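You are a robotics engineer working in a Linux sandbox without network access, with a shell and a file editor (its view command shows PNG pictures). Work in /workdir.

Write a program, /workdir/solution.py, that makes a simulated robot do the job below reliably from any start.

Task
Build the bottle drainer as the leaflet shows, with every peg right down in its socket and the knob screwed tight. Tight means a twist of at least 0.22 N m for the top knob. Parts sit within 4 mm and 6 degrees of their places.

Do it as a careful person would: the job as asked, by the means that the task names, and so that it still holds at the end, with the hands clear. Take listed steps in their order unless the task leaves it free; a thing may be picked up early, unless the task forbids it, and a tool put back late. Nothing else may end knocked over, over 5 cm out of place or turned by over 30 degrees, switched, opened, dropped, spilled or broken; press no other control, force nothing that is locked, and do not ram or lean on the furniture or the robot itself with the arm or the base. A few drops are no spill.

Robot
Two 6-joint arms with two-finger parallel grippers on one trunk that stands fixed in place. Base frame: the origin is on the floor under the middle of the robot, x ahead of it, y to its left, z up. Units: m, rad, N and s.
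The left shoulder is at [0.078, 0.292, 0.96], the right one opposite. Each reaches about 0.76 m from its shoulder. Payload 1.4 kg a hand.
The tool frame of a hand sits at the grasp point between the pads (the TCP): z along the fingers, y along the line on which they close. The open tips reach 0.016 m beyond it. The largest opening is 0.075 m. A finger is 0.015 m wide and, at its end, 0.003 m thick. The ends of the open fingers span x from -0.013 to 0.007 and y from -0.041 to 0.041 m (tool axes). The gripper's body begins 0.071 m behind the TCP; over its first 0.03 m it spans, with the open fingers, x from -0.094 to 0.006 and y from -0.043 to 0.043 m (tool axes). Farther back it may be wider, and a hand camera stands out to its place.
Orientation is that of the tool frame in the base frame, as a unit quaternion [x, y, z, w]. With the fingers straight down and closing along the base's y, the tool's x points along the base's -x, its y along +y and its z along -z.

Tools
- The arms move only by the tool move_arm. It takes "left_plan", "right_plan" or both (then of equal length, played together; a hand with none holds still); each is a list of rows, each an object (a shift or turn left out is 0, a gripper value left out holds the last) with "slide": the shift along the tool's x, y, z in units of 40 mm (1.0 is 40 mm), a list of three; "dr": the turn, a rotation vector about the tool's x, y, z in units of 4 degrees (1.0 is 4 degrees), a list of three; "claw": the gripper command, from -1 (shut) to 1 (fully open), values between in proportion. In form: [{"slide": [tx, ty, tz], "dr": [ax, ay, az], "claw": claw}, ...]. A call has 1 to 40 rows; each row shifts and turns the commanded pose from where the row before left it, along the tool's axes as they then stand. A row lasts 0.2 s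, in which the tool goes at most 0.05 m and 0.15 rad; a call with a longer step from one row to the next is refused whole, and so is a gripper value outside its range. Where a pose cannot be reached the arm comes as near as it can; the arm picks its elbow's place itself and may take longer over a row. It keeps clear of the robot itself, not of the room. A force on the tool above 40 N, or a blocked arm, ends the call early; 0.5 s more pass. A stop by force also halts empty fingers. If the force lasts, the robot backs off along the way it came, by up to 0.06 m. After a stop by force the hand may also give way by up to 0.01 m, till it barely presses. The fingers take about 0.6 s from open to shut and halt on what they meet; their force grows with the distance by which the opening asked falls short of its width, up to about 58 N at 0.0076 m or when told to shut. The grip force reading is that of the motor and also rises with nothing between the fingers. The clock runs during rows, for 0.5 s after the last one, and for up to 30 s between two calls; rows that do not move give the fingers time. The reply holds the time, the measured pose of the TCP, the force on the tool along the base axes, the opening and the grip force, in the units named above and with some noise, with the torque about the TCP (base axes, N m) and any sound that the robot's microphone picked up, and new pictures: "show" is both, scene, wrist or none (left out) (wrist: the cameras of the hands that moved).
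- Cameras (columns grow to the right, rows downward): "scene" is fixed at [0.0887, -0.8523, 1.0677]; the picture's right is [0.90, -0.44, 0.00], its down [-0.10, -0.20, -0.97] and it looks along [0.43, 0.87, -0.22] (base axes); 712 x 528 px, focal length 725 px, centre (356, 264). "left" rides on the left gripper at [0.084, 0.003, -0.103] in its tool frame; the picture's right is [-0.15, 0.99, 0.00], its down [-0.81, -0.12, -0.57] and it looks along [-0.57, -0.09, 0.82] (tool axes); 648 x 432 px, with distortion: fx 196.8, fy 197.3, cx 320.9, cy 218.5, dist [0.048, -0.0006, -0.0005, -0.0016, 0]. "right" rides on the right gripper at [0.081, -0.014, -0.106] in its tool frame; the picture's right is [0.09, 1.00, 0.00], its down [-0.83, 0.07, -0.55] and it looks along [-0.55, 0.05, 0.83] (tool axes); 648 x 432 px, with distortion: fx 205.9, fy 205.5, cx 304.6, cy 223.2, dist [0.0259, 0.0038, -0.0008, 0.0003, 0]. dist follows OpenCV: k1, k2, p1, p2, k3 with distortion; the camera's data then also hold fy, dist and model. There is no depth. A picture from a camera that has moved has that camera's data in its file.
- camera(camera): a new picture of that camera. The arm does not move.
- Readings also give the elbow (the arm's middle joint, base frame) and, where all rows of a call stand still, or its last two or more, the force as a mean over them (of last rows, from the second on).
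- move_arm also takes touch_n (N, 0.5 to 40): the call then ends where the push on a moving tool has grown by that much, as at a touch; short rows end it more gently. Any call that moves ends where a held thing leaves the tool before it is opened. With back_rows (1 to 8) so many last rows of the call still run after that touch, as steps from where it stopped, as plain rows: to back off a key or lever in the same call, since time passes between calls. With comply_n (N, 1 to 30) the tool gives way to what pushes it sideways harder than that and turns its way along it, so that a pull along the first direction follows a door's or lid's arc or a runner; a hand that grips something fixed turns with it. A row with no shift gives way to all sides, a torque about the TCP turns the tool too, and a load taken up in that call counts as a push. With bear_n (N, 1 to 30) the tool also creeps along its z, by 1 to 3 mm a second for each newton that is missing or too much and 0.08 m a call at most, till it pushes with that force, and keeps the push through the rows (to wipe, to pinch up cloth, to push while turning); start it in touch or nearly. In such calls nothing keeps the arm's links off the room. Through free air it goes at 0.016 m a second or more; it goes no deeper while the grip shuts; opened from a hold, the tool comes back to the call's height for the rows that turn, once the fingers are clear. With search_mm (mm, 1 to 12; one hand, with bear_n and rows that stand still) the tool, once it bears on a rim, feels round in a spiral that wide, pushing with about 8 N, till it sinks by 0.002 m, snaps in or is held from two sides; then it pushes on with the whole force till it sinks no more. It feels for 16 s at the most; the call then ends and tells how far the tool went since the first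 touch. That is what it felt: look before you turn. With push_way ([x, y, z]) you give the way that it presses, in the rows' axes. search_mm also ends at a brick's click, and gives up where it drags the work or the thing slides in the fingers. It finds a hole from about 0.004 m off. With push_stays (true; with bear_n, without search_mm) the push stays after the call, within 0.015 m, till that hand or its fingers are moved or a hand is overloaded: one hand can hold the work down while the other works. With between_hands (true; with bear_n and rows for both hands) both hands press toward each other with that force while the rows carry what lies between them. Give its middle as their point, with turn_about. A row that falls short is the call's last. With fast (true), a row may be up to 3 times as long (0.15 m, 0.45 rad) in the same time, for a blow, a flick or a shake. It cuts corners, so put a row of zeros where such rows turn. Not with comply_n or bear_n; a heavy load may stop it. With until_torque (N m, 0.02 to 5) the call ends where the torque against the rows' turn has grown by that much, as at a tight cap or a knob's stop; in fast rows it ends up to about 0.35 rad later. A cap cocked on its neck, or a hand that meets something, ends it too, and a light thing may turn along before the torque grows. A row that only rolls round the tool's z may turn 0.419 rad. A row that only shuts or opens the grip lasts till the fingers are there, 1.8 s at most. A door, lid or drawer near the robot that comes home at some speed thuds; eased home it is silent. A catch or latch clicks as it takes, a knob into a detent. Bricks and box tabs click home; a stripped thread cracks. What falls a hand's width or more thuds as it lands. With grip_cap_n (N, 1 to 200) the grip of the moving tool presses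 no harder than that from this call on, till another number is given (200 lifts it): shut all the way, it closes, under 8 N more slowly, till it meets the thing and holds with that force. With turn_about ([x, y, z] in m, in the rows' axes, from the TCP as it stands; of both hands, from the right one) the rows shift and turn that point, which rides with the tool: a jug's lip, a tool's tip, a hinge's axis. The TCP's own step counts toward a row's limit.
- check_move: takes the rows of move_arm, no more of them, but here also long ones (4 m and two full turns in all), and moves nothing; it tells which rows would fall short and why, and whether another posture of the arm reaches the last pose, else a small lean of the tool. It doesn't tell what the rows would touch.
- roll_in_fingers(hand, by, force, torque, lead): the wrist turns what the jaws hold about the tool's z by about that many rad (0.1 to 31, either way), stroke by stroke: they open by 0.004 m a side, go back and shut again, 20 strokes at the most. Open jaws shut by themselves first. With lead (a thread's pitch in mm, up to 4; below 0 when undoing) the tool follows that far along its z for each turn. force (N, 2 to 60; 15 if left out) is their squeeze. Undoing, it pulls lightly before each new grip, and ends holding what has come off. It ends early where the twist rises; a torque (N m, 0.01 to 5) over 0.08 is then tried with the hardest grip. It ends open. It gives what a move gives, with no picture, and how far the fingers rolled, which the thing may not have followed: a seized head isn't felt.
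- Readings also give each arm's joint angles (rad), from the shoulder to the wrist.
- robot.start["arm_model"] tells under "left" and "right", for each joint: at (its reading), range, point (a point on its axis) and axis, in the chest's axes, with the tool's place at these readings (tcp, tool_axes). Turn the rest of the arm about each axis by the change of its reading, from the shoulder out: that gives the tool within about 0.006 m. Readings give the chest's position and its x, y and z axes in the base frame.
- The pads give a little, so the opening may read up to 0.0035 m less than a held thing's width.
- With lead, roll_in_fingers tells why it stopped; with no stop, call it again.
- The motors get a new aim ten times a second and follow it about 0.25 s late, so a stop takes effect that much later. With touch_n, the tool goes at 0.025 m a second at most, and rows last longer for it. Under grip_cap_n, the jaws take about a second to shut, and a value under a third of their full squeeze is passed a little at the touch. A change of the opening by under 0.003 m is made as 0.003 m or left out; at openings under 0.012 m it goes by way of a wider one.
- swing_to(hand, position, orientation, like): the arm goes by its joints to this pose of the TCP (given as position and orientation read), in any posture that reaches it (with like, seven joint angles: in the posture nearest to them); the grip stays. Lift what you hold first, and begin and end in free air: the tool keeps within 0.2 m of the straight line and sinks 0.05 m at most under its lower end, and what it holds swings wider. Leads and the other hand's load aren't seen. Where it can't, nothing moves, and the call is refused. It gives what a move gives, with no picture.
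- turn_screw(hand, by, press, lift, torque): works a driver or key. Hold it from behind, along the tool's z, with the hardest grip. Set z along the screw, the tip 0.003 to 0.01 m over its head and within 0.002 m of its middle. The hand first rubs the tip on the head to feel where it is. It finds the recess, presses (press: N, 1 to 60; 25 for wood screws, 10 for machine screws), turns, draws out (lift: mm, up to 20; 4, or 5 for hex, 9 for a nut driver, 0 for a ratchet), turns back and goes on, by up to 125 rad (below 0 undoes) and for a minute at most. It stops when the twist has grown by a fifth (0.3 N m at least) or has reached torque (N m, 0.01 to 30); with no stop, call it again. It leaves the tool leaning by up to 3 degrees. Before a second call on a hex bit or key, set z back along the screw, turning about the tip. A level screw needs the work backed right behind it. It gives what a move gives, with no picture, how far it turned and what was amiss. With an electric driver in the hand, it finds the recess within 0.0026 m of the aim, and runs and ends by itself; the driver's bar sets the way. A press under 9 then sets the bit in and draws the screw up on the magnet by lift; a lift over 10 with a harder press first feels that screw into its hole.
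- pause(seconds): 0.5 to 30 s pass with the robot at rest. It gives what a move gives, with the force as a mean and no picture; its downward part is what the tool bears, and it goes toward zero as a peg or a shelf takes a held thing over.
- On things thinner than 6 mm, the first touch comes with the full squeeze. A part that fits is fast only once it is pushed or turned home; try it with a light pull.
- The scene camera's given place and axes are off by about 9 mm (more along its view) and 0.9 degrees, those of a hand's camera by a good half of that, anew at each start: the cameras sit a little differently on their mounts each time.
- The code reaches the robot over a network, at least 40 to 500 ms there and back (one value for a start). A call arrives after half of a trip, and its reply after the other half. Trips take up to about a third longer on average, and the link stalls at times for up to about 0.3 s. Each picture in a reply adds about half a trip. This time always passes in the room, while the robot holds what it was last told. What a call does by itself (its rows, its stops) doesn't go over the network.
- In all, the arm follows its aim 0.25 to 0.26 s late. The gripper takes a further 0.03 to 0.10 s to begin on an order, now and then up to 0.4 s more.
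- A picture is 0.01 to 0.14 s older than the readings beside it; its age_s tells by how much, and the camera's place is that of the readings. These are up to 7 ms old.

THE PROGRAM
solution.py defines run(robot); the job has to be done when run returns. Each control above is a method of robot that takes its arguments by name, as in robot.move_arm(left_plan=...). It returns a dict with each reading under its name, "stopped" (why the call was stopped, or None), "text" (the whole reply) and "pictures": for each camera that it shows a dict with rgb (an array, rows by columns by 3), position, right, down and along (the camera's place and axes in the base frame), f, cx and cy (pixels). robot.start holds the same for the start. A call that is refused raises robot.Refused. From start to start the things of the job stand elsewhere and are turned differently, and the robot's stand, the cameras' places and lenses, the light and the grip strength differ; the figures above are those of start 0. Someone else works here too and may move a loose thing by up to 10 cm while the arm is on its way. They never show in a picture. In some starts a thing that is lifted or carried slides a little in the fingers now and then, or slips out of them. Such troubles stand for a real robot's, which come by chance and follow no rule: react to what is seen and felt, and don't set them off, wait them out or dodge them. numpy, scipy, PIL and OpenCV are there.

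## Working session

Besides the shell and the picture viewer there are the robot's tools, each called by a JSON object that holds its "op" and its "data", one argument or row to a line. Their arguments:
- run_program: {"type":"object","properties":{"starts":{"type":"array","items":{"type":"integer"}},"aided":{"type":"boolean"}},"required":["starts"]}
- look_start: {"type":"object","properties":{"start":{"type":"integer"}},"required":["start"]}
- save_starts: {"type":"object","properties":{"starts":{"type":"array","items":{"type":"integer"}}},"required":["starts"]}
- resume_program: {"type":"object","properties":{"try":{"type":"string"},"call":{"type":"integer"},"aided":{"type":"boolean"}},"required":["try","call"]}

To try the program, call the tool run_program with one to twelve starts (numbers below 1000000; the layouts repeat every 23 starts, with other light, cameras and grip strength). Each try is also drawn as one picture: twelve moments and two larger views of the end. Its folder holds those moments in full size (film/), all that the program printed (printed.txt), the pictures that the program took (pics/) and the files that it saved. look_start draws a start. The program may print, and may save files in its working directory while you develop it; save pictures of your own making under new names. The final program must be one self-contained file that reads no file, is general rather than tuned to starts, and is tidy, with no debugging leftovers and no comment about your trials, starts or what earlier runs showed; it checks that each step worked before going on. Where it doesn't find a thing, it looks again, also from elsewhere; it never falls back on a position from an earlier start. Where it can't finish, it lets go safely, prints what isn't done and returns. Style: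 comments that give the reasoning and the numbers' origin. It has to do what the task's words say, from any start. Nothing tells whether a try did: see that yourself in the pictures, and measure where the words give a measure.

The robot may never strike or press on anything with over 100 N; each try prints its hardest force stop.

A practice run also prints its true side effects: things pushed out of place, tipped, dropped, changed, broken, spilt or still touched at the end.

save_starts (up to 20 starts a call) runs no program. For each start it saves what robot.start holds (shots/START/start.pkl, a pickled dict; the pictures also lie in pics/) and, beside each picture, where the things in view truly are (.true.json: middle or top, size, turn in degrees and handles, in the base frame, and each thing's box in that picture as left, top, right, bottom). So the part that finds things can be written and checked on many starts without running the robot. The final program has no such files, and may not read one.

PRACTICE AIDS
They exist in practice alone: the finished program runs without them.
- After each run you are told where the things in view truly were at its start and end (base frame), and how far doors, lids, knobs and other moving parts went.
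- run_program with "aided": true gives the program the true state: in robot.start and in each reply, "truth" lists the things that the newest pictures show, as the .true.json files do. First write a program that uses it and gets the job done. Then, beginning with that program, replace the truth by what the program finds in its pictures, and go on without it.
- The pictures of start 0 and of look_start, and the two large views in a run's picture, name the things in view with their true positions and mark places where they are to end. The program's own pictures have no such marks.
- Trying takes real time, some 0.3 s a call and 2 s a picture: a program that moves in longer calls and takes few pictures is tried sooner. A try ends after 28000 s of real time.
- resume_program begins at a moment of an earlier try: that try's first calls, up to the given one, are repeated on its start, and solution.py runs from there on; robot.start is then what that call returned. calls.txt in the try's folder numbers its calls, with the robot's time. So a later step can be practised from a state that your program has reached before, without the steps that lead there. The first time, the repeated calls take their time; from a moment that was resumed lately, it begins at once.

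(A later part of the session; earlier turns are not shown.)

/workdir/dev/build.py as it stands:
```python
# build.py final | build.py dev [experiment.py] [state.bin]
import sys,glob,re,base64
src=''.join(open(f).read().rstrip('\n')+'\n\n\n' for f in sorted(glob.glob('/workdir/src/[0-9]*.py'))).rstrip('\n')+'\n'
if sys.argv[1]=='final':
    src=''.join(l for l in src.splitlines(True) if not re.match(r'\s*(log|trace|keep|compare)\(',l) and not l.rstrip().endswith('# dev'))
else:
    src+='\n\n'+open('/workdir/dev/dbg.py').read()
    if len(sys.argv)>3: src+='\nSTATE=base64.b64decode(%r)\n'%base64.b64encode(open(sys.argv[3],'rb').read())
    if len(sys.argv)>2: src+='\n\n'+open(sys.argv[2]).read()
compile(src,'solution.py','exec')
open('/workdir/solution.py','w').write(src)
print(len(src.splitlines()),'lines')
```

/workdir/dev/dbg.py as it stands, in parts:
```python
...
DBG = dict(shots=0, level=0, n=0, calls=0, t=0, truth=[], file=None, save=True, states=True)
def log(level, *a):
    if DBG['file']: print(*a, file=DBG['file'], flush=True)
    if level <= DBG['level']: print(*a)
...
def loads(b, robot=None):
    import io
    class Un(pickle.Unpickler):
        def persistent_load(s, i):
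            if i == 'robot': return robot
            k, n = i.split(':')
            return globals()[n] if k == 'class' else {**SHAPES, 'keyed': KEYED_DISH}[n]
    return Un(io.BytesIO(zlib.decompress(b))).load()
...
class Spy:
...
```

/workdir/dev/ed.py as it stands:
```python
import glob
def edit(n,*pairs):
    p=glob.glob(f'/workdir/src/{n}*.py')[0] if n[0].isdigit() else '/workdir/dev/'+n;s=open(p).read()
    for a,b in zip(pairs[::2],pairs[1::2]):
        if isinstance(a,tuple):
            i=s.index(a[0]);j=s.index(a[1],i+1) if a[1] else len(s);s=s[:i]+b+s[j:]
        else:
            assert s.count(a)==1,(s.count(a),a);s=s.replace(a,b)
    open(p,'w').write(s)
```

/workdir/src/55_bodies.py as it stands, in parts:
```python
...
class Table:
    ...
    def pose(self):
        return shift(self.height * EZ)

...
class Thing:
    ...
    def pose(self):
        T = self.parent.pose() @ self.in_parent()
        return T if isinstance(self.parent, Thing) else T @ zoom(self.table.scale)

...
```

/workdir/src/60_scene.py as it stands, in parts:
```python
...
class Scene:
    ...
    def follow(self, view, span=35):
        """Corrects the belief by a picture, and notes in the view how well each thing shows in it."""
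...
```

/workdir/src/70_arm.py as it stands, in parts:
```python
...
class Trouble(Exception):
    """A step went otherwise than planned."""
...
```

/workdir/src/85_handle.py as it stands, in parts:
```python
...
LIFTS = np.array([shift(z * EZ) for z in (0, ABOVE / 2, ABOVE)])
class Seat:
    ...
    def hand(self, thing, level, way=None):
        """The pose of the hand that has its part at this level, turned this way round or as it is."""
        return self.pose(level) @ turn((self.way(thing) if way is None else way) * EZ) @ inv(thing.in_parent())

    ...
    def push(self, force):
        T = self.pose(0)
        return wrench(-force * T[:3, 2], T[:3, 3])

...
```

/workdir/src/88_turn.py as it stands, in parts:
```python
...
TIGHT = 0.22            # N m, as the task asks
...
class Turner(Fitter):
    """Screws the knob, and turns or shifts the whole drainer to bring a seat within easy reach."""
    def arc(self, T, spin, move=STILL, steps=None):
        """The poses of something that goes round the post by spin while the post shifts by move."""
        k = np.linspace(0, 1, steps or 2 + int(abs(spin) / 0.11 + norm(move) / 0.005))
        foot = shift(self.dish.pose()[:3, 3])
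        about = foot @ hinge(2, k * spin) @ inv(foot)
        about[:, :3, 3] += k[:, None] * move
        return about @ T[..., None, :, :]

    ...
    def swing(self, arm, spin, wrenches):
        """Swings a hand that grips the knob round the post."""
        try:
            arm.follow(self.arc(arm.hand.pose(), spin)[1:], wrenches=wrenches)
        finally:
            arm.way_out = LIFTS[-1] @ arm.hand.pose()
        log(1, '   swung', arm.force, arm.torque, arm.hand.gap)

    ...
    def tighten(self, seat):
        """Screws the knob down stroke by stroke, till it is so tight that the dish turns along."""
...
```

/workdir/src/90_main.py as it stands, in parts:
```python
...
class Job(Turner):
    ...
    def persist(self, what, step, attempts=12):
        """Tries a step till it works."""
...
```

```bash
cd /workdir/dev && cp -r ../src src_bak12 && cat > x13.py <<'E'
def run(robot):
    spy=Spy(robot)
    c=loads(STATE,spy);S=c.scene
    class R:
        Refused=robot.Refused
        extra={}
        def __getattr__(s,n):
            f=getattr(spy,n)
            if n!='move_arm': return f
            def g(**kw):
                t=DBG['t'];r=f(**kw,**R.extra)
                if R.extra: print(DBG['calls'],round(r['time']-t,1),len(kw['right_plan']),r['stopped'],r['right_ft_torque'],r['right_finger_gap'])
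                return r
            return g
    for a in c.arms: a.robot=R()
    old=Turner.swing
    def sw(self,arm,spin,w):
        R.extra=dict(until_torque=0.35)
        try: old(self,arm,spin,w)
        finally: R.extra={}
    Turner.swing=sw
    DBG['states']=False
    c.persist('tighten',lambda:c.tighten(c.stack[S.knob]),3)
E
cd .. && python dev/build.py dev dev/x13.py runs/040_start125/s_352_c352.bin
```

```text
2776 lines
```

{"op": "resume_program", "data": {
  "try": "040_start125",
  "call": 352,
  "aided": true
}}

```text
start 125: the program ran to its end; ended at 1093 s after 126 calls; force stops 0; side effects: bt knob is still touched; picture: runs/041_start125/film.png
truly, at the start (base frame, m): drip dish middle [0.463, -0.101, 0.826], turned 106.0 degrees; green hub middle [0.66, 0.106, 0.748], turned 45.0 degrees; red hub middle [0.73, -0.125, 0.748], turned 87.0 degrees; drainer peg middle [0.516, 0.182, 0.785], turned -96.0 degrees; drainer peg middle [0.563, 0.158, 0.785], turned 30.0 degrees; drainer peg middle [0.494, 0.139, 0.785], turned 12.0 degrees; drainer peg middle [0.541, 0.115, 0.785], turned -84.0 degrees; drainer peg middle [0.473, 0.097, 0.785], turned -92.0 degrees; drainer peg middle [0.52, 0.073, 0.785], turned -110.0 degrees; drainer peg middle [0.455, -0.333, 0.785], turned -141.0 degrees; drainer peg middle [0.508, -0.333, 0.785], turned -73.0 degrees; drainer peg middle [0.455, -0.38, 0.785], turned 136.0 degrees; drainer peg middle [0.508, -0.38, 0.785], turned 19.0 degrees; drainer peg middle [0.454, -0.428, 0.785], turned 141.0 degrees; drainer peg middle [0.507, -0.428, 0.785], turned -129.0 degrees; wooden spacer middle [0.587, 0.218, 0.748], turned 131.0 degrees
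truly, at the end (base frame, m): drip dish middle [0.46, -0.08, 0.826], turned 49.0 degrees; green hub middle [0.46, -0.08, 0.78], turned -11.0 degrees; red hub middle [0.46, -0.08, 0.896], turned 50.0 degrees; drainer peg middle [0.399, -0.068, 0.812], turned 159.0 degrees; drainer peg middle [0.562, 0.158, 0.785], turned 29.0 degrees; drainer peg middle [0.5, -0.032, 0.812], turned -57.0 degrees; drainer peg middle [0.54, 0.116, 0.785], turned -84.0 degrees; drainer peg middle [0.439, -0.021, 0.812], turned 166.0 degrees; drainer peg middle [0.521, -0.091, 0.811], turned 180.0 degrees; drainer peg middle [0.42, -0.127, 0.812], turned -114.0 degrees; drainer peg middle [0.507, -0.428, 0.785], turned -129.0 degrees; wooden spacer middle [0.461, -0.08, 0.838], turned 115.0 degrees; top knob middle [0.46, -0.08, 0.943], turned -17.0 degrees; peg block middle [0.516, 0.128, 0.734], turned -117.0 degrees; peg block middle [0.48, -0.38, 0.734], turned -90.0 degrees
6 6.7 21 None [0.03, 0.04, 0.09] 0.0368
13 5.2 21 None [-0.04, -0.02, 0.05] 0.0368
20 5.1 21 None [0.09, -0.06, 0.04] 0.0368
27 5.1 21 None [-0.1, 0.14, 0.06] 0.0368
34 5.5 21 None [0.3, -0.56, 0.04] 0.0368
41 5.1 21 None [0.04, 0.0, 0.06] 0.0368
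48 5.1 21 None [-0.02, 0.12, 0.07] 0.0366
55 5.5 21 None [0.05, -0.01, 0.05] 0.0368
62 5.1 21 None [0.11, -0.07, 0.04] 0.0366
69 5.5 21 None [0.03, -0.05, 0.04] 0.0364
76 6.4 21 None [0.08, -0.08, 0.12] 0.0364
86 5.1 21 None [0.1, -0.04, -0.01] 0.0368
93 5.3 21 None [0.08, -0.03, 0.02] 0.0364
100 5.2 21 None [0.01, 0.01, 0.04] 0.0368
107 2.6 21 stopped in row 7 (right hand): the torque grew by the amount asked; the commanded pose is now the measured one [0.08, 0.18, -0.1] 0.0364
Trying to tighten: the right arm stopped short (stopped in row 7 (right hand): the torque grew by the amount asked; the commanded pose is now the measured one).
116 1.3 21 stopped in row 3 (right hand): the torque grew by the amount asked; the commanded pose is now the measured one [0.05, 0.25, 0.0] 0.0368
Trying to tighten: the right arm stopped short (stopped in row 3 (right hand): the torque grew by the amount asked; the commanded pose is now the measured one).
125 1.4 21 stopped in row 2 (right hand): the torque grew by the amount asked; the commanded pose is now the measured one [0.1, 0.31, 0.09] 0.0368
Trying to tighten: the right arm stopped short (stopped in row 2 (right hand): the torque grew by the amount asked; the commanded pose is now the measured one).
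```

```bash
cd /workdir/dev && cat > e47.py <<'E'
from ed import edit
edit('70','''def wrench(force''','''class Stiff(Trouble):
    """A turn has met the twist at which it was to end."""


def wrench(force''',
'''opening=None, free=False):''','''opening=None, free=False, **until):''',
'''rows[first:first + 40]})''','''rows[first:first + 40]}, **until)''',
'''                raise Trouble(f'the {self.name} arm stopped short ({why})')''',
'''                raise (Stiff if 'torque grew' in why else Trouble)(f'the {self.name} arm stopped short ({why})')''')
edit('88','''SWAY = 20''','''AMPLE = 2 * TIGHT       # a stroke ends at this twist; at about twice as much the pads roll off the round knob
SWAY = 20''',
('''        """Swings a hand that grips the knob round the post."""''','''    def dragged'''),
'''        """Swings a hand that grips the knob round the post, and tells the twist that it meets at the end."""
        try:
            arm.follow(self.arc(arm.hand.pose(), spin)[1:], wrenches=wrenches, until_torque=AMPLE)
            log(1, '   swung', arm.force, arm.torque, arm.hand.gap)
            return arm.torque[2]
        except Stiff:
            return AMPLE
        finally:
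            arm.way_out = LIFTS[-1] @ arm.hand.pose()

''',
'''till it is so tight that the dish turns along."""''','''till it stops the hand or the whole dish turns along."""''',
'''            self.swing(arm, spin, seat.push(2))
            twists.append(arm.torque[2])
''','''            twists.append(self.swing(arm, spin, seat.push(2)))
''')
E
python e47.py && cat > x14.py <<'E'
def run(robot):
    c=loads(STATE,Spy(robot));S=c.scene
    steps=c.steps()
    steps=steps[[s[0] for s in steps].index('screw the knob tight'):]
    while steps and c.persist(*steps[0]): steps.pop(0)
    c.persist('put down',c.set_down)
    c.persist('clear',c.clear_away)
    print('left',[s[0] for s in steps])
E
cd .. && python dev/build.py dev dev/x14.py runs/040_start125/s_352_c352.bin
```

```text
2768 lines
```

{"op": "resume_program", "data": {
  "try": "040_start125",
  "call": 352,
  "aided": true
}}

```text
start 125: the program ran to its end; ended at 1611 s after 352 calls; force stops 0; side effects: none; picture: runs/042_start125/film.png
truly, at the start (base frame, m): drip dish middle [0.463, -0.101, 0.826], turned 106.0 degrees; green hub middle [0.66, 0.106, 0.748], turned 45.0 degrees; red hub middle [0.73, -0.125, 0.748], turned 87.0 degrees; drainer peg middle [0.516, 0.182, 0.785], turned -96.0 degrees; drainer peg middle [0.563, 0.158, 0.785], turned 30.0 degrees; drainer peg middle [0.494, 0.139, 0.785], turned 12.0 degrees; drainer peg middle [0.541, 0.115, 0.785], turned -84.0 degrees; drainer peg middle [0.473, 0.097, 0.785], turned -92.0 degrees; drainer peg middle [0.52, 0.073, 0.785], turned -110.0 degrees; drainer peg middle [0.455, -0.333, 0.785], turned -141.0 degrees; drainer peg middle [0.508, -0.333, 0.785], turned -73.0 degrees; drainer peg middle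 [0.455, -0.38, 0.785], turned 136.0 degrees; drainer peg middle [0.508, -0.38, 0.785], turned 19.0 degrees; drainer peg middle [0.454, -0.428, 0.785], turned 141.0 degrees; drainer peg middle [0.507, -0.428, 0.785], turned -129.0 degrees; wooden spacer middle [0.587, 0.218, 0.748], turned 131.0 degrees
truly, at the end (base frame, m): drip dish middle [0.461, -0.081, 0.826], turned -147.0 degrees; green hub middle [0.461, -0.081, 0.78], turned 153.0 degrees; red hub middle [0.462, -0.081, 0.896], turned -148.0 degrees; drainer peg middle [0.516, -0.11, 0.812], turned -38.0 degrees; drainer peg middle [0.399, -0.083, 0.927], turned -24.0 degrees; drainer peg middle [0.409, -0.115, 0.812], turned 106.0 degrees; drainer peg middle [0.433, -0.137, 0.927], turned 67.0 degrees; drainer peg middle [0.464, -0.143, 0.812], turned -31.0 degrees; drainer peg middle [0.406, -0.053, 0.812], turned -17.0 degrees; drainer peg middle [0.495, -0.133, 0.928], turned 78.0 degrees; drainer peg middle [0.513, -0.048, 0.812], turned 49.0 degrees; drainer peg middle [0.428, -0.028, 0.928], turned 89.0 degrees; drainer peg middle [0.459, -0.019, 0.812], turned -158.0 degrees; drainer peg middle [0.49, -0.026, 0.928], turned 3.0 degrees; drainer peg middle [0.524, -0.078, 0.928], turned 72.0 degrees; wooden spacer middle [0.461, -0.081, 0.838], turned -82.0 degrees
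left []
```

```bash
cd /workdir && grep -E "TROUBLE|swing plan|knob [0-9]|done|turned|walk|>>|costs" runs/042_start125/dbg.txt | tail -75 | cut -c1-200
```

```text
   turned 0 [ 0.458 -0.08 ]
   knob 4 5.1 0.04
   turned 0 [ 0.458 -0.08 ]
   knob 5 4.8 0.07
   turned 0 [ 0.458 -0.08 ]
   knob 6 4.3 0.02
   turned 0 [ 0.457 -0.08 ]
   knob 7 3.9 0.07
   turned 0 [ 0.457 -0.079]
   knob 8 3.4 0.09
   turned 0 [ 0.458 -0.079]
   knob 9 2.9 0.06
   turned 0 [ 0.457 -0.079]
   knob 10 2.5 0.08
   turned 0 [ 0.458 -0.079]
   knob 11 1.9 0.04
   turned 0 [ 0.457 -0.079]
   knob 12 1.3 0.03
   turned 0 [ 0.458 -0.079]
   knob 13 1.1 0.0
   turned 0 [ 0.458 -0.079]
   knob 14 0.6 0.04
   >> move_arm 113 ['stopped in row 8 (right hand): the torque grew by the amount asked; the commanded pose is now the measured one']
   turned -60 [ 0.458 -0.08 ]
   knob 15 0.2 0.44
   >> move_arm 120 ['stopped in row 3 (right hand): the torque grew by the amount asked; the commanded pose is now the measured one']
   turned 0 [ 0.458 -0.08 ]
   knob 16 0.2 0.44
done screw the knob tight 1090.1
   costs [np.float64(1.5), np.float64(3.8), np.float64(0.8), np.float64(0.2), np.float64(0.1), np.float64(0.2)] ('right', 20)
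done fit peg 1 in the red hub 1144.6
   costs [np.float64(1.6), np.float64(3.9), np.float64(0.8), np.float64(0.5), np.float64(0.5)] ('right', 15)
done fit peg 2 in the red hub 1199.4
   costs [np.float64(1.6), np.float64(3.8), np.float64(0.8), np.float64(0.5)] ('right', 25)
done fit peg 3 in the red hub 1252.5
   costs [np.float64(1.4), np.float64(3.8), np.float64(0.8)] ('left', 25)
done fit peg 4 in the red hub 1321.1
   costs [np.float64(1.7), np.float64(3.7)] ('right', 50)
   swing plan knob -120 [ 0.004 -0.001  0.   ] right 2.1 1 45
   walk 12 -1.3 8.7 [-1.2 -5.9 -1.2] [10.1 -1.6 -5.6] 0.3 0.0
   walk 11 1.9 9.1 [-1.9  0.  -1.2] [-6.8 -2.6 -6.7] 0.27 0.0
   walk 10 -1.0 8.9 [-0.9 -5.6 -0. ] [11.4 -1.3 -5.1] 0.55 0.0
   walk 9 -0.2 8.9 [-0.1  1.5 -1.3] [-9.4 -3.  -7.3] 0.25 0.0
   walk 8 -0.5 8.8 [-0.1 -4.4  0.3] [ 8.9 -1.4 -5.4] 0.33 0.0
   walk 7 1.7 9.1 [-1.9  0.8 -1.5] [-13.   -4.1  -6.9] 0.46 0.0
   walk 6 -2.9 8.5 [-2.8 -2.3  0.1] [ 8.5 -0.6 -7. ] 0.48 0.0
   walk 5 4.8 9.5 [-5.1  3.3 -1.6] [-11.8  -2.7  -6.7] 0.38 0.0
   walk 4 -3.4 8.8 [-3.  -1.9  0.1] [ 8.7  1.9 -7.9] 0.56 0.0
   walk 3 3.1 9.5 [-3.4  3.8 -2. ] [-10.6  -1.5  -7.6] 0.36 0.0
   walk 2 -3.7 8.7 [-3.1 -3.2 -0.5] [ 4.8 -1.9 -6.3] 0.56 0.0
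   walk 1 4.5 9.6 [-5.1  4.3 -2.2] [-12.1  -3.1  -6.3] 0.36 0.0
   turned 8 [ 0.458 -0.077]
   costs [np.float64(0.0), np.float64(0.1)] ('right', 20)
done fit peg 5 in the red hub 1447.8
   costs [np.float64(3.0)] ('right', 60)
   swing plan knob -90 [ 0.006 -0.005  0.   ] right 1.1 1 40
   walk 9 -0.9 8.8 [-0.8 -3.9 -0.7] [ 9.5 -1.2 -3.8] 0.46 0.0
   walk 8 3.1 9.5 [-4.   4.9 -1.6] [-11.   -0.9  -7.9] 0.31 0.0
   walk 7 -3.9 8.7 [-2.6 -4.4 -0.3] [10.   1.9 -4.3] 0.51 0.0
   walk 6 -0.3 8.6 [-0.2  2.8 -1.8] [-10.6   0.5  -7. ] 0.09 0.0
   walk 5 1.1 8.8 [ 1.8 -3.7 -0.5] [ 9.2  0.4 -4.5] 0.4 0.0
   walk 4 2.4 9.3 [-3.   3.6 -2.2] [-10.8  -2.1  -7. ] 0.27 0.0
   walk 3 -4.7 8.4 [-3.9 -3.6 -0.3] [ 8.6  3.2 -3.6] 0.19 0.0
   walk 2 0.9 8.6 [-1.1  2.  -2.1] [-9.7 -0.2 -6.9] 0.25 -0.2
   walk 1 -1.9 8.2 [-1.3 -4.2 -0.7] [ 7.5 -0.9 -9. ] 0.3 -0.2
   walk 1 6.5 9.5 [-6.4 -1.1 -2.2] [-11.8  -3.5  -6.7] 0.01 -0.2
   walk 1 3.5 10.2 [ 3.4 -1.2 -0.6] [11.1  1.2 -3.7] 0.06 -0.2
   walk 1 3.1 10.8 [-3.1 -0.9 -2.6] [-12.2  -2.1  -6.2] -0.03 -0.2
   turned 6 [ 0.461 -0.082]
   costs [np.float64(0.5)] ('left', 25)
done fit peg 6 in the red hub 1574.8
done look over the red hub 1603.2
done get every peg of the red hub right down 1603.2
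done put down 1603.2
done clear 1610.9
```

```bash
cd /workdir && python dev/build.py final && python dev/lint.py; awk 'length>120' solution.py | wc -l; cp solution.py dev/final_v4.py; python dev/build.py dev; df -h /workdir | tail -1; du -sh runs
```

```text
2627 lines
unused def run
undefined []
0
2756 lines
/dev/vda        252G   13G   69G  16% /
11G	runs
```

{"op": "run_program", "data": {
  "starts": [171,207,208,209,210,211,212,213,214,215,216,218],
  "aided": true
}}

```text
start 171: the program ran to its end; ended at 1429 s after 724 calls; force stops 0; side effects: none; picture: runs/043_start171/film.png
truly, at the start (base frame, m): drip dish middle [0.463, -0.101, 0.826], turned 106.0 degrees; green hub middle [0.66, 0.106, 0.748], turned 45.0 degrees; red hub middle [0.73, -0.125, 0.748], turned 87.0 degrees; drainer peg middle [0.516, 0.182, 0.785], turned -96.0 degrees; drainer peg middle [0.563, 0.158, 0.785], turned 30.0 degrees; drainer peg middle [0.494, 0.139, 0.785], turned 12.0 degrees; drainer peg middle [0.541, 0.115, 0.785], turned -84.0 degrees; drainer peg middle [0.473, 0.097, 0.785], turned -92.0 degrees; drainer peg middle [0.52, 0.073, 0.785], turned -110.0 degrees; drainer peg middle [0.455, -0.333, 0.785], turned -141.0 degrees; drainer peg middle [0.508, -0.333, 0.785], turned -73.0 degrees; drainer peg middle [0.455, -0.38, 0.785], turned 136.0 degrees; drainer peg middle [0.508, -0.38, 0.785], turned 19.0 degrees; drainer peg middle [0.454, -0.428, 0.785], turned 141.0 degrees; drainer peg middle [0.507, -0.428, 0.785], turned -129.0 degrees; wooden spacer middle [0.587, 0.218, 0.748], turned 131.0 degrees
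truly, at the end (base frame, m): drip dish middle [0.461, -0.083, 0.826], turned -145.0 degrees; green hub middle [0.461, -0.084, 0.78], turned 155.0 degrees; red hub middle [0.46, -0.084, 0.896], turned -145.0 degrees; drainer peg middle [0.397, -0.089, 0.927], turned -19.0 degrees; drainer peg middle [0.466, -0.146, 0.812], turned 86.0 degrees; drainer peg middle [0.424, -0.031, 0.927], turned 139.0 degrees; drainer peg middle [0.41, -0.119, 0.812], turned -9.0 degrees; drainer peg middle [0.433, -0.141, 0.927], turned 42.0 degrees; drainer peg middle [0.517, -0.11, 0.812], turned 1.0 degrees; drainer peg middle [0.522, -0.079, 0.928], turned 135.0 degrees; drainer peg middle [0.512, -0.049, 0.812], turned -93.0 degrees; drainer peg middle [0.487, -0.028, 0.928], turned -162.0 degrees; drainer peg middle [0.456, -0.022, 0.812], turned -43.0 degrees; drainer peg middle [0.496, -0.135, 0.928], turned 93.0 degrees; wooden spacer middle [0.46, -0.084, 0.838], turned -53.0 degrees; top knob middle [0.461, -0.083, 0.943], turned 137.0 degrees
Trying to fit the red hub: the red hub is not where it was.
The drainer is built.

start 207: the program ran to its end; ended at 1512 s after 785 calls; force stops 0; side effects: none; picture: runs/043_start207/film.png
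truly, at the start (base frame, m): drip dish middle [0.528, 0.068, 0.821], turned 103.0 degrees; green hub middle [0.663, 0.302, 0.745], turned 139.0 degrees; red hub middle [0.385, -0.205, 0.745], turned -156.0 degrees; drainer peg middle [0.457, 0.347, 0.781], turned 25.0 degrees; drainer peg middle [0.505, 0.364, 0.781], turned 122.0 degrees; drainer peg middle [0.472, 0.304, 0.781], turned -92.0 degrees; drainer peg middle [0.521, 0.321, 0.781], turned 155.0 degrees; drainer peg middle [0.488, 0.26, 0.781], turned -114.0 degrees; drainer peg middle [0.536, 0.277, 0.781], turned 56.0 degrees; drainer peg middle [0.503, -0.199, 0.781], turned 107.0 degrees; drainer peg middle [0.553, -0.21, 0.781], turned 155.0 degrees; drainer peg middle [0.494, -0.244, 0.781], turned -107.0 degrees; drainer peg middle [0.544, -0.255, 0.781], turned 65.0 degrees; drainer peg middle [0.484, -0.289, 0.781], turned 137.0 degrees; drainer peg middle [0.534, -0.3, 0.781], turned 88.0 degrees; wooden spacer middle [0.733, -0.239, 0.745], turned 170.0 degrees
truly, at the end (base frame, m): drip dish middle [0.524, 0.073, 0.821], turned -164.0 degrees; green hub middle [0.524, 0.073, 0.776], turned 136.0 degrees; red hub middle [0.524, 0.073, 0.889], turned 76.0 degrees; drainer peg middle [0.481, 0.028, 0.919], turned -29.0 degrees; drainer peg middle [0.509, 0.014, 0.807], turned 176.0 degrees; drainer peg middle [0.541, 0.014, 0.919], turned 138.0 degrees; drainer peg middle [0.466, 0.056, 0.807], turned -112.0 degrees; drainer peg middle [0.583, 0.058, 0.919], turned 80.0 degrees; drainer peg middle [0.567, 0.03, 0.807], turned 78.0 degrees; drainer peg middle [0.565, 0.116, 0.92], turned -19.0 degrees; drainer peg middle [0.465, 0.086, 0.919], turned 81.0 degrees; drainer peg middle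 [0.481, 0.115, 0.807], turned 80.0 degrees; drainer peg middle [0.507, 0.13, 0.919], turned -106.0 degrees; drainer peg middle [0.582, 0.089, 0.807], turned -101.0 degrees; drainer peg middle [0.539, 0.131, 0.807], turned -60.0 degrees; wooden spacer middle [0.524, 0.073, 0.832], turned 24.0 degrees
Trying to fit the green hub: the left arm stopped short (stopped in row 7 (left hand): the held thing left the tool; the commanded pose is now the measured one).
Trying to fit the knob: the knob may have slid in the fingers.
The drainer is built.

start 208: the program ran to its end; ended at 2241 s after 874 calls; force stops 0; side effects: none; picture: runs/043_start208/film.png
truly, at the start (base frame, m): drip dish middle [0.518, -0.08, 0.823], turned -175.0 degrees; green hub middle [0.738, -0.171, 0.747], turned 77.0 degrees; red hub middle [0.708, 0.171, 0.747], turned 151.0 degrees; drainer peg middle [0.5, 0.217, 0.783], turned 154.0 degrees; drainer peg middle [0.551, 0.21, 0.783], turned -76.0 degrees; drainer peg middle [0.493, 0.172, 0.783], turned 173.0 degrees; drainer peg middle [0.544, 0.164, 0.783], turned 94.0 degrees; drainer peg middle [0.486, 0.126, 0.783], turned -8.0 degrees; drainer peg middle [0.537, 0.118, 0.783], turned 92.0 degrees; drainer peg middle [0.505, -0.33, 0.783], turned 147.0 degrees; drainer peg middle [0.554, -0.346, 0.783], turned -144.0 degrees; drainer peg middle [0.491, -0.374, 0.783], turned 162.0 degrees; drainer peg middle [0.54, -0.39, 0.783], turned -81.0 degrees; drainer peg middle [0.477, -0.419, 0.783], turned 17.0 degrees; drainer peg middle [0.526, -0.434, 0.783], turned -61.0 degrees; wooden spacer middle [0.695, 0.285, 0.747], turned -108.0 degrees
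truly, at the end (base frame, m): drip dish middle [0.535, -0.065, 0.823], turned 177.0 degrees; green hub middle [0.535, -0.066, 0.778], turned 57.0 degrees; red hub middle [0.708, 0.171, 0.747], turned 151.0 degrees; drainer peg middle [0.5, 0.217, 0.783], turned 154.0 degrees; drainer peg middle [0.551, 0.21, 0.783], turned -76.0 degrees; drainer peg middle [0.493, 0.172, 0.783], turned 173.0 degrees; drainer peg middle [0.544, 0.164, 0.783], turned 94.0 degrees; drainer peg middle [0.486, 0.126, 0.783], turned -8.0 degrees; drainer peg middle [0.537, 0.118, 0.783], turned 92.0 degrees; drainer peg middle [0.505, -0.33, 0.783], turned 147.0 degrees; drainer peg middle [0.554, -0.346, 0.783], turned -144.0 degrees; drainer peg middle [0.491, -0.374, 0.783], turned 162.0 degrees; drainer peg middle [0.54, -0.39, 0.783], turned -81.0 degrees; drainer peg middle [0.477, -0.419, 0.783], turned 17.0 degrees; drainer peg middle [0.526, -0.434, 0.783], turned -61.0 degrees; wooden spacer middle [0.695, 0.285, 0.747], turned -108.0 degrees
Trying to fit the green hub: the green hub is not in its seat.
Trying to fit the green hub: the green hub can't be found.
Trying to fit the green hub: the green hub can't be found.
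Trying to fit the green hub: the green hub can't be found.
Trying to fit the green hub: the green hub can't be found.
Trying to fit the green hub: the green hub can't be found.
Trying to fit the green hub: the green hub can't be found.
Trying to fit the green hub: the green hub can't be found.
Trying to fit the green hub: the green hub can't be found.
Trying to fit the green hub: the green hub can't be found.
Trying to fit the green hub: the green hub can't be found.
Trying to fit the green hub: the green hub can't be found.
Not done: fit the green hub; fit peg 1 in the green hub; fit peg 2 in the green hub; fit peg 3 in the green hub; fit peg 4 in the green hub; fit peg 5 in the green hub; fit peg 6 in the green hub; look over the green hub; get every peg of the green hub right down; set the green hub straight; fit the spacer; fit the red hub; fit the knob; screw the knob tight; fit peg 1 in the red hub; fit peg 2 in the red hub; fit peg 3 in the red hub; fit peg 4 in the red hub; fit peg 5 in the red hub; fit peg 6 in the red hub; look over the red hub; get every peg of the red hub right down

start 209: the program ran to its end; ended at 1726 s after 743 calls; force stops 0; side effects: none; picture: runs/043_start209/film.png
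truly, at the start (base frame, m): drip dish middle [0.556, 0.007, 0.829], turned -116.0 degrees; green hub middle [0.638, -0.206, 0.749], turned 43.0 degrees; red hub middle [0.648, 0.182, 0.749], turned -68.0 degrees; drainer peg middle [0.433, 0.295, 0.787], turned -148.0 degrees; drainer peg middle [0.487, 0.294, 0.787], turned 114.0 degrees; drainer peg middle [0.432, 0.247, 0.787], turned -175.0 degrees; drainer peg middle [0.486, 0.246, 0.787], turned 117.0 degrees; drainer peg middle [0.431, 0.198, 0.787], turned 33.0 degrees; drainer peg middle [0.485, 0.197, 0.787], turned 51.0 degrees; drainer peg middle [0.456, -0.17, 0.787], turned 16.0 degrees; drainer peg middle [0.506, -0.19, 0.787], turned -23.0 degrees; drainer peg middle [0.438, -0.215, 0.787], turned -133.0 degrees; drainer peg middle [0.489, -0.235, 0.787], turned 2.0 degrees; drainer peg middle [0.421, -0.26, 0.787], turned 99.0 degrees; drainer peg middle [0.471, -0.28, 0.787], turned 19.0 degrees; wooden spacer middle [0.723, -0.314, 0.749], turned 106.0 degrees
truly, at the end (base frame, m): drip dish middle [0.548, 0.005, 0.829], turned 80.0 degrees; green hub middle [0.548, 0.005, 0.781], turned -160.0 degrees; red hub middle [0.547, 0.005, 0.9], turned -160.0 degrees; drainer peg middle [0.537, -0.057, 0.813], turned 29.0 degrees; drainer peg middle [0.596, -0.036, 0.814], turned -63.0 degrees; drainer peg middle [0.589, 0.055, 0.931], turned 82.0 degrees; drainer peg middle [0.525, 0.066, 0.931], turned 11.0 degrees; drainer peg middle [0.5, 0.047, 0.814], turned -166.0 degrees; drainer peg middle [0.611, -0.006, 0.932], turned -53.0 degrees; drainer peg middle [0.608, 0.026, 0.814], turned -133.0 degrees; drainer peg middle [0.56, 0.067, 0.814], turned 156.0 degrees; drainer peg middle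 [0.507, -0.043, 0.932], turned -155.0 degrees; drainer peg middle [0.485, 0.016, 0.932], turned -34.0 degrees; drainer peg middle [0.57, -0.054, 0.932], turned 110.0 degrees; drainer peg middle [0.489, -0.016, 0.814], turned -48.0 degrees; wooden spacer middle [0.548, 0.005, 0.84], turned 73.0 degrees
Trying to fit peg 1 in the green hub: the peg did not go in.
The drainer is built.

start 210: the program ran to its end; ended at 1576 s after 775 calls; force stops 0; side effects: none; picture: runs/043_start210/film.png
truly, at the start (base frame, m): drip dish middle [0.462, -0.093, 0.822], turned -29.0 degrees; green hub middle [0.539, 0.405, 0.749], turned 17.0 degrees; red hub middle [0.695, -0.3, 0.749], turned 17.0 degrees; drainer peg middle [0.435, 0.206, 0.784], turned 72.0 degrees; drainer peg middle [0.481, 0.224, 0.784], turned 140.0 degrees; drainer peg middle [0.452, 0.164, 0.784], turned 176.0 degrees; drainer peg middle [0.498, 0.183, 0.784], turned 176.0 degrees; drainer peg middle [0.469, 0.123, 0.784], turned 138.0 degrees; drainer peg middle [0.514, 0.141, 0.784], turned -71.0 degrees; drainer peg middle [0.435, -0.316, 0.784], turned 149.0 degrees; drainer peg middle [0.469, -0.28, 0.784], turned 38.0 degrees; drainer peg middle [0.468, -0.347, 0.784], turned 172.0 degrees; drainer peg middle [0.502, -0.311, 0.784], turned -96.0 degrees; drainer peg middle [0.5, -0.378, 0.784], turned 8.0 degrees; drainer peg middle [0.534, -0.342, 0.784], turned 86.0 degrees; wooden spacer middle [0.62, 0.268, 0.749], turned -124.0 degrees
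truly, at the end (base frame, m): drip dish middle [0.461, -0.095, 0.822], turned 34.0 degrees; green hub middle [0.462, -0.095, 0.779], turned 34.0 degrees; red hub middle [0.462, -0.095, 0.888], turned -146.0 degrees; drainer peg middle [0.466, -0.153, 0.809], turned 135.0 degrees; drainer peg middle [0.402, -0.098, 0.917], turned 91.0 degrees; drainer peg middle [0.51, -0.063, 0.809], turned -137.0 degrees; drainer peg middle [0.436, -0.148, 0.917], turned -4.0 degrees; drainer peg middle [0.414, -0.127, 0.809], turned -151.0 degrees; drainer peg middle [0.409, -0.07, 0.809], turned 23.0 degrees; drainer peg middle [0.429, -0.046, 0.918], turned 70.0 degrees; drainer peg middle [0.487, -0.043, 0.917], turned 171.0 degrees; drainer peg middle [0.519, -0.091, 0.917], turned 28.0 degrees; drainer peg middle [0.494, -0.143, 0.917], turned 132.0 degrees; drainer peg middle [0.514, -0.12, 0.809], turned 95.0 degrees; drainer peg middle [0.458, -0.037, 0.809], turned -73.0 degrees; wooden spacer middle [0.462, -0.095, 0.833], turned 13.0 degrees
Trying to fit the knob: the knob has not caught the thread.
Trying to fit the knob: the knob has not caught the thread.
Trying to fit the knob: the knob has not caught the thread.
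The drainer is built.

start 211: the program ran to its end; ended at 1482 s after 709 calls; force stops 0; side effects: none; picture: runs/043_start211/film.png
truly, at the start (base frame, m): drip dish middle [0.527, -0.038, 0.812], turned -177.0 degrees; green hub middle [0.632, 0.203, 0.742], turned 110.0 degrees; red hub middle [0.478, -0.244, 0.742], turned -137.0 degrees; drainer peg middle [0.45, 0.266, 0.775], turned 96.0 degrees; drainer peg middle [0.492, 0.288, 0.775], turned 151.0 degrees; drainer peg middle [0.47, 0.228, 0.775], turned 158.0 degrees; drainer peg middle [0.512, 0.25, 0.775], turned -18.0 degrees; drainer peg middle [0.491, 0.19, 0.775], turned 143.0 degrees; drainer peg middle [0.533, 0.212, 0.775], turned 123.0 degrees; drainer peg middle [0.287, -0.221, 0.775], turned 60.0 degrees; drainer peg middle [0.335, -0.223, 0.775], turned -155.0 degrees; drainer peg middle [0.285, -0.264, 0.775], turned -47.0 degrees; drainer peg middle [0.333, -0.266, 0.775], turned -19.0 degrees; drainer peg middle [0.283, -0.307, 0.775], turned 18.0 degrees; drainer peg middle [0.331, -0.309, 0.775], turned 149.0 degrees; wooden spacer middle [0.535, -0.44, 0.742], turned 101.0 degrees
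truly, at the end (base frame, m): drip dish middle [0.517, -0.043, 0.812], turned -86.0 degrees; green hub middle [0.517, -0.043, 0.77], turned 153.0 degrees; red hub middle [0.517, -0.043, 0.876], turned 33.0 degrees; drainer peg middle [0.492, -0.094, 0.904], turned -140.0 degrees; drainer peg middle [0.46, -0.046, 0.904], turned 105.0 degrees; drainer peg middle [0.549, -0.091, 0.904], turned 5.0 degrees; drainer peg middle [0.486, 0.005, 0.904], turned -71.0 degrees; drainer peg middle [0.47, -0.073, 0.799], turned -99.0 degrees; drainer peg middle [0.519, -0.099, 0.799], turned -149.0 degrees; drainer peg middle [0.467, -0.017, 0.799], turned -171.0 degrees; drainer peg middle [0.567, -0.069, 0.799], turned -121.0 degrees; drainer peg middle [0.573, -0.04, 0.904], turned 94.0 degrees; drainer peg middle [0.515, 0.013, 0.799], turned -177.0 degrees; drainer peg middle [0.542, 0.007, 0.904], turned 167.0 degrees; drainer peg middle [0.564, -0.013, 0.799], turned -108.0 degrees; wooden spacer middle [0.517, -0.043, 0.823], turned -66.0 degrees
Trying to fit peg 6 in the red hub: the peg did not go in.
The drainer is built.

start 212: the program ran to its end; ended at 1487 s after 691 calls; force stops 0; side effects: none; picture: runs/043_start212/film.png
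truly, at the start (base frame, m): drip dish middle [0.501, -0.036, 0.817], turned -97.0 degrees; green hub middle [0.661, -0.255, 0.742], turned 87.0 degrees; red hub middle [0.614, 0.155, 0.742], turned 56.0 degrees; drainer peg middle [0.383, 0.245, 0.778], turned -1.0 degrees; drainer peg middle [0.434, 0.254, 0.778], turned -85.0 degrees; drainer peg middle [0.392, 0.2, 0.778], turned 34.0 degrees; drainer peg middle [0.442, 0.209, 0.778], turned 74.0 degrees; drainer peg middle [0.4, 0.154, 0.778], turned 109.0 degrees; drainer peg middle [0.45, 0.163, 0.778], turned 148.0 degrees; drainer peg middle [0.374, -0.274, 0.778], turned 54.0 degrees; drainer peg middle [0.425, -0.281, 0.778], turned 173.0 degrees; drainer peg middle [0.367, -0.319, 0.778], turned 156.0 degrees; drainer peg middle [0.418, -0.327, 0.778], turned -56.0 degrees; drainer peg middle [0.361, -0.364, 0.778], turned 86.0 degrees; drainer peg middle [0.411, -0.372, 0.778], turned 155.0 degrees; wooden spacer middle [0.468, 0.112, 0.742], turned -105.0 degrees
truly, at the end (base frame, m): drip dish middle [0.494, -0.077, 0.817], turned 58.0 degrees; green hub middle [0.494, -0.077, 0.773], turned -62.0 degrees; red hub middle [0.494, -0.077, 0.885], turned -62.0 degrees; drainer peg middle [0.44, -0.106, 0.915], turned -58.0 degrees; drainer peg middle [0.546, -0.109, 0.915], turned 146.0 degrees; drainer peg middle [0.442, -0.045, 0.915], turned -137.0 degrees; drainer peg middle [0.492, -0.138, 0.915], turned 13.0 degrees; drainer peg middle [0.462, -0.128, 0.803], turned -49.0 degrees; drainer peg middle [0.548, -0.048, 0.915], turned 68.0 degrees; drainer peg middle [0.466, -0.024, 0.803], turned -26.0 degrees; drainer peg middle [0.496, -0.018, 0.915], turned 73.0 degrees; drainer peg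 middle [0.522, -0.13, 0.803], turned 3.0 degrees; drainer peg middle [0.434, -0.075, 0.803], turned -166.0 degrees; drainer peg middle [0.526, -0.026, 0.803], turned -98.0 degrees; drainer peg middle [0.554, -0.079, 0.803], turned -4.0 degrees; wooden spacer middle [0.493, -0.077, 0.829], turned 116.0 degrees
The drainer is built.

start 213: the program ran to its end; ended at 1525 s after 786 calls; force stops 0; side effects: none; picture: runs/043_start213/film.png
truly, at the start (base frame, m): drip dish middle [0.501, -0.002, 0.827], turned -105.0 degrees; green hub middle [0.644, 0.201, 0.753], turned 130.0 degrees; red hub middle [0.729, -0.056, 0.753], turned -105.0 degrees; drainer peg middle [0.485, 0.291, 0.788], turned -56.0 degrees; drainer peg middle [0.534, 0.282, 0.788], turned 149.0 degrees; drainer peg middle [0.477, 0.246, 0.788], turned -60.0 degrees; drainer peg middle [0.526, 0.237, 0.788], turned -161.0 degrees; drainer peg middle [0.469, 0.202, 0.788], turned 90.0 degrees; drainer peg middle [0.518, 0.193, 0.788], turned 33.0 degrees; drainer peg middle [0.393, -0.199, 0.788], turned -133.0 degrees; drainer peg middle [0.443, -0.202, 0.788], turned -86.0 degrees; drainer peg middle [0.391, -0.244, 0.788], turned -96.0 degrees; drainer peg middle [0.441, -0.247, 0.788], turned -107.0 degrees; drainer peg middle [0.388, -0.289, 0.788], turned -7.0 degrees; drainer peg middle [0.438, -0.292, 0.788], turned 137.0 degrees; wooden spacer middle [0.398, 0.219, 0.753], turned 15.0 degrees
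truly, at the end (base frame, m): drip dish middle [0.495, -0.007, 0.827], turned 11.0 degrees; green hub middle [0.495, -0.007, 0.783], turned -170.0 degrees; red hub middle [0.494, -0.008, 0.893], turned 70.0 degrees; drainer peg middle [0.437, -0.018, 0.813], turned 60.0 degrees; drainer peg middle [0.449, -0.046, 0.923], turned 98.0 degrees; drainer peg middle [0.533, -0.052, 0.813], turned 10.0 degrees; drainer peg middle [0.438, 0.013, 0.922], turned 155.0 degrees; drainer peg middle [0.475, -0.063, 0.813], turned -177.0 degrees; drainer peg middle [0.505, -0.067, 0.922], turned -166.0 degrees; drainer peg middle [0.539, 0.03, 0.923], turned 96.0 degrees; drainer peg middle [0.549, -0.028, 0.923], turned 77.0 degrees; drainer peg middle [0.457, 0.037, 0.813], turned 94.0 degrees; drainer peg middle [0.484, 0.05, 0.923], turned 83.0 degrees; drainer peg middle [0.515, 0.048, 0.813], turned 132.0 degrees; drainer peg middle [0.553, 0.003, 0.813], turned -98.0 degrees; wooden spacer middle [0.494, -0.008, 0.838], turned 179.0 degrees
Trying to fit the red hub: the red hub does not pass onto the hexagon.
The drainer is built.

start 214: the program ran to its end; ended at 2208 s after 1051 calls; force stops 0; side effects: none; picture: runs/043_start214/film.png
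truly, at the start (base frame, m): drip dish middle [0.7, -0.118, 0.818], turned 80.0 degrees; green hub middle [0.694, 0.306, 0.741], turned 167.0 degrees; red hub middle [0.498, -0.428, 0.741], turned 151.0 degrees; drainer peg middle [0.551, 0.234, 0.777], turned -106.0 degrees; drainer peg middle [0.603, 0.232, 0.777], turned 52.0 degrees; drainer peg middle [0.549, 0.188, 0.777], turned -101.0 degrees; drainer peg middle [0.601, 0.186, 0.777], turned -157.0 degrees; drainer peg middle [0.548, 0.141, 0.777], turned 148.0 degrees; drainer peg middle [0.599, 0.14, 0.777], turned -108.0 degrees; drainer peg middle [0.44, -0.202, 0.777], turned -120.0 degrees; drainer peg middle [0.488, -0.183, 0.777], turned 126.0 degrees; drainer peg middle [0.458, -0.246, 0.777], turned -109.0 degrees; drainer peg middle [0.506, -0.226, 0.777], turned -104.0 degrees; drainer peg middle [0.475, -0.289, 0.777], turned -58.0 degrees; wooden spacer middle [0.472, 0.056, 0.741], turned -64.0 degrees; top knob middle [0.682, -0.404, 0.73], turned 169.0 degrees
truly, at the end (base frame, m): drip dish middle [0.551, -0.024, 0.818], turned 64.0 degrees; green hub middle [0.55, -0.024, 0.772], turned -177.0 degrees; red hub middle [0.551, -0.024, 0.886], turned -56.0 degrees; drainer peg middle [0.517, 0.027, 0.803], turned -134.0 degrees; drainer peg middle [0.499, -0.059, 0.916], turned 152.0 degrees; drainer peg middle [0.49, -0.027, 0.803], turned -135.0 degrees; drainer peg middle [0.495, 0.003, 0.916], turned -174.0 degrees; drainer peg middle [0.578, 0.03, 0.803], turned 139.0 degrees; drainer peg middle [0.548, 0.189, 0.777], turned -113.0 degrees; drainer peg middle [0.523, -0.078, 0.803], turned -160.0 degrees; drainer peg middle [0.555, -0.084, 0.917], turned -105.0 degrees; drainer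 peg middle [0.583, -0.075, 0.803], turned -89.0 degrees; drainer peg middle [0.601, 0.01, 0.917], turned 9.0 degrees; drainer peg middle [0.611, -0.021, 0.803], turned 9.0 degrees; drainer peg middle [0.605, -0.051, 0.917], turned -150.0 degrees; wooden spacer middle [0.551, -0.024, 0.829], turned 14.0 degrees
Trying to fit peg 6 in the green hub: there is no clear way for the arm.
Trying to fit peg 6 in the red hub: the peg did not go in.
Trying to fit peg 6 in the red hub: the peg did not go in.
Trying to fit peg 6 in the red hub: the peg did not go in.
Trying to fit peg 6 in the red hub: the peg did not go in.
Trying to fit peg 6 in the red hub: the peg couldn't be fitted as it sat in the fingers.
Trying to fit peg 6 in the red hub: the peg did not go in.
Trying to fit peg 6 in the red hub: the peg did not go in.
Trying to fit peg 6 in the red hub: the peg did not go in.
Trying to fit peg 6 in the red hub: the peg did not go in.
Trying to fit peg 6 in the red hub: the peg couldn't be fitted as it sat in the fingers.
Trying to fit peg 6 in the red hub: the peg did not go in.
Trying to fit peg 6 in the red hub: the peg did not go in.
Trying to put down what is held: the peg did not go in.
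Not done: fit peg 6 in the red hub; look over the red hub; get every peg of the red hub right down

start 215: the program ran to its end; ended at 1429 s after 688 calls; force stops 0; side effects: none; picture: runs/043_start215/film.png
truly, at the start (base frame, m): drip dish middle [0.498, -0.079, 0.819], turned 175.0 degrees; green hub middle [0.709, -0.099, 0.74], turned -176.0 degrees; red hub middle [0.715, 0.231, 0.74], turned -47.0 degrees; drainer peg middle [0.485, 0.218, 0.778], turned -60.0 degrees; drainer peg middle [0.536, 0.232, 0.778], turned 7.0 degrees; drainer peg middle [0.498, 0.172, 0.778], turned 140.0 degrees; drainer peg middle [0.549, 0.186, 0.778], turned -133.0 degrees; drainer peg middle [0.51, 0.126, 0.778], turned 114.0 degrees; drainer peg middle [0.561, 0.14, 0.778], turned -148.0 degrees; drainer peg middle [0.443, -0.362, 0.778], turned -44.0 degrees; drainer peg middle [0.489, -0.335, 0.778], turned -135.0 degrees; drainer peg middle [0.468, -0.403, 0.778], turned 32.0 degrees; drainer peg middle [0.513, -0.376, 0.778], turned 11.0 degrees; drainer peg middle [0.492, -0.445, 0.778], turned -171.0 degrees; wooden spacer middle [0.703, -0.498, 0.74], turned 90.0 degrees; top knob middle [0.416, 0.263, 0.729], turned 10.0 degrees
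truly, at the end (base frame, m): drip dish middle [0.495, -0.038, 0.819], turned -80.0 degrees; green hub middle [0.495, -0.039, 0.772], turned -80.0 degrees; red hub middle [0.495, -0.038, 0.889], turned 100.0 degrees; drainer peg middle [0.437, -0.017, 0.804], turned 70.0 degrees; drainer peg middle [0.473, -0.097, 0.92], turned -165.0 degrees; drainer peg middle [0.558, -0.027, 0.92], turned -71.0 degrees; drainer peg middle [0.454, 0.011, 0.92], turned 107.0 degrees; drainer peg middle [0.536, -0.087, 0.92], turned -46.0 degrees; drainer peg middle [0.433, -0.049, 0.92], turned 176.0 degrees; drainer peg middle [0.447, -0.079, 0.804], turned 117.0 degrees; drainer peg middle [0.517, 0.02, 0.921], turned 87.0 degrees; drainer peg middle [0.543, 0.001, 0.804], turned -178.0 degrees; drainer peg middle [0.485, 0.023, 0.804], turned -104.0 degrees; drainer peg middle [0.554, -0.061, 0.804], turned -8.0 degrees; drainer peg middle [0.505, -0.1, 0.804], turned 35.0 degrees; wooden spacer middle [0.494, -0.039, 0.831], turned -31.0 degrees
The drainer is built.

start 216: the program ran to its end; ended at 1686 s after 818 calls; force stops 0; side effects: none; picture: runs/043_start216/film.png
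truly, at the start (base frame, m): drip dish middle [0.525, -0.076, 0.826], turned 67.0 degrees; green hub middle [0.65, 0.177, 0.756], turned -29.0 degrees; red hub middle [0.644, -0.296, 0.756], turned -112.0 degrees; drainer peg middle [0.504, 0.236, 0.789], turned 115.0 degrees; drainer peg middle [0.544, 0.212, 0.789], turned -21.0 degrees; drainer peg middle [0.482, 0.199, 0.789], turned 166.0 degrees; drainer peg middle [0.523, 0.175, 0.789], turned -3.0 degrees; drainer peg middle [0.461, 0.163, 0.789], turned -104.0 degrees; drainer peg middle [0.501, 0.139, 0.789], turned -3.0 degrees; drainer peg middle [0.405, -0.245, 0.789], turned 162.0 degrees; drainer peg middle [0.452, -0.238, 0.789], turned -76.0 degrees; drainer peg middle [0.411, -0.287, 0.789], turned 161.0 degrees; drainer peg middle [0.458, -0.28, 0.789], turned 107.0 degrees; drainer peg middle [0.417, -0.329, 0.789], turned -110.0 degrees; drainer peg middle [0.464, -0.322, 0.789], turned 164.0 degrees; wooden spacer middle [0.542, -0.246, 0.756], turned 128.0 degrees
truly, at the end (base frame, m): drip dish middle [0.524, -0.078, 0.826], turned 153.0 degrees; green hub middle [0.524, -0.078, 0.784], turned 91.0 degrees; red hub middle [0.525, -0.078, 0.888], turned 92.0 degrees; drainer peg middle [0.555, -0.125, 0.915], turned -105.0 degrees; drainer peg middle [0.468, -0.08, 0.915], turned -58.0 degrees; drainer peg middle [0.498, -0.128, 0.915], turned 149.0 degrees; drainer peg middle [0.525, -0.133, 0.812], turned -37.0 degrees; drainer peg middle [0.477, -0.107, 0.812], turned 81.0 degrees; drainer peg middle [0.571, -0.049, 0.812], turned -98.0 degrees; drainer peg middle [0.495, -0.031, 0.916], turned 90.0 degrees; drainer peg middle [0.58, -0.075, 0.916], turned -81.0 degrees; drainer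 peg middle [0.55, -0.029, 0.916], turned 46.0 degrees; wooden spacer middle [0.524, -0.077, 0.836], turned -38.0 degrees; top knob middle [0.524, -0.078, 0.929], turned 117.0 degrees; peg block middle [0.431, -0.284, 0.743], turned -82.0 degrees
Trying to fit peg 6 in the red hub: the peg did not go in.
Trying to fit peg 6 in the red hub: the peg did not go in.
Trying to fit peg 6 in the red hub: the peg did not go in.
The drainer is built.

start 218: the program ran to its end; ended at 1476 s after 684 calls; force stops 0; side effects: none; picture: runs/043_start218/film.png
truly, at the start (base frame, m): drip dish middle [0.475, -0.047, 0.83], turned -98.0 degrees; green hub middle [0.558, 0.22, 0.756], turned -166.0 degrees; red hub middle [0.543, -0.272, 0.756], turned 81.0 degrees; drainer peg middle [0.302, 0.275, 0.791], turned -32.0 degrees; drainer peg middle [0.35, 0.291, 0.791], turned 17.0 degrees; drainer peg middle [0.317, 0.233, 0.791], turned -78.0 degrees; drainer peg middle [0.364, 0.249, 0.791], turned -168.0 degrees; drainer peg middle [0.331, 0.19, 0.791], turned 179.0 degrees; drainer peg middle [0.379, 0.206, 0.791], turned 104.0 degrees; drainer peg middle [0.36, -0.24, 0.791], turned 10.0 degrees; drainer peg middle [0.409, -0.227, 0.791], turned -48.0 degrees; drainer peg middle [0.372, -0.284, 0.791], turned 56.0 degrees; drainer peg middle [0.42, -0.271, 0.791], turned 160.0 degrees; drainer peg middle [0.384, -0.327, 0.791], turned -40.0 degrees; drainer peg middle [0.432, -0.314, 0.791], turned -39.0 degrees; wooden spacer middle [0.67, -0.298, 0.756], turned 100.0 degrees
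truly, at the end (base frame, m): drip dish middle [0.474, -0.044, 0.83], turned 57.0 degrees; green hub middle [0.474, -0.044, 0.786], turned -63.0 degrees; red hub middle [0.474, -0.044, 0.896], turned -64.0 degrees; drainer peg middle [0.47, -0.104, 0.925], turned -83.0 degrees; drainer peg middle [0.421, -0.071, 0.925], turned -54.0 degrees; drainer peg middle [0.448, 0.008, 0.816], turned 21.0 degrees; drainer peg middle [0.524, -0.077, 0.925], turned 99.0 degrees; drainer peg middle [0.5, -0.097, 0.816], turned -4.0 degrees; drainer peg middle [0.442, -0.093, 0.816], turned -61.0 degrees; drainer peg middle [0.526, -0.018, 0.926], turned -69.0 degrees; drainer peg middle [0.532, -0.048, 0.816], turned 138.0 degrees; drainer peg middle [0.425, -0.012, 0.926], turned 14.0 degrees; drainer peg middle [0.506, 0.005, 0.816], turned -50.0 degrees; drainer peg middle [0.478, 0.014, 0.926], turned -53.0 degrees; drainer peg middle [0.416, -0.041, 0.816], turned -160.0 degrees; wooden spacer middle [0.474, -0.045, 0.841], turned -26.0 degrees
The drainer is built.
```

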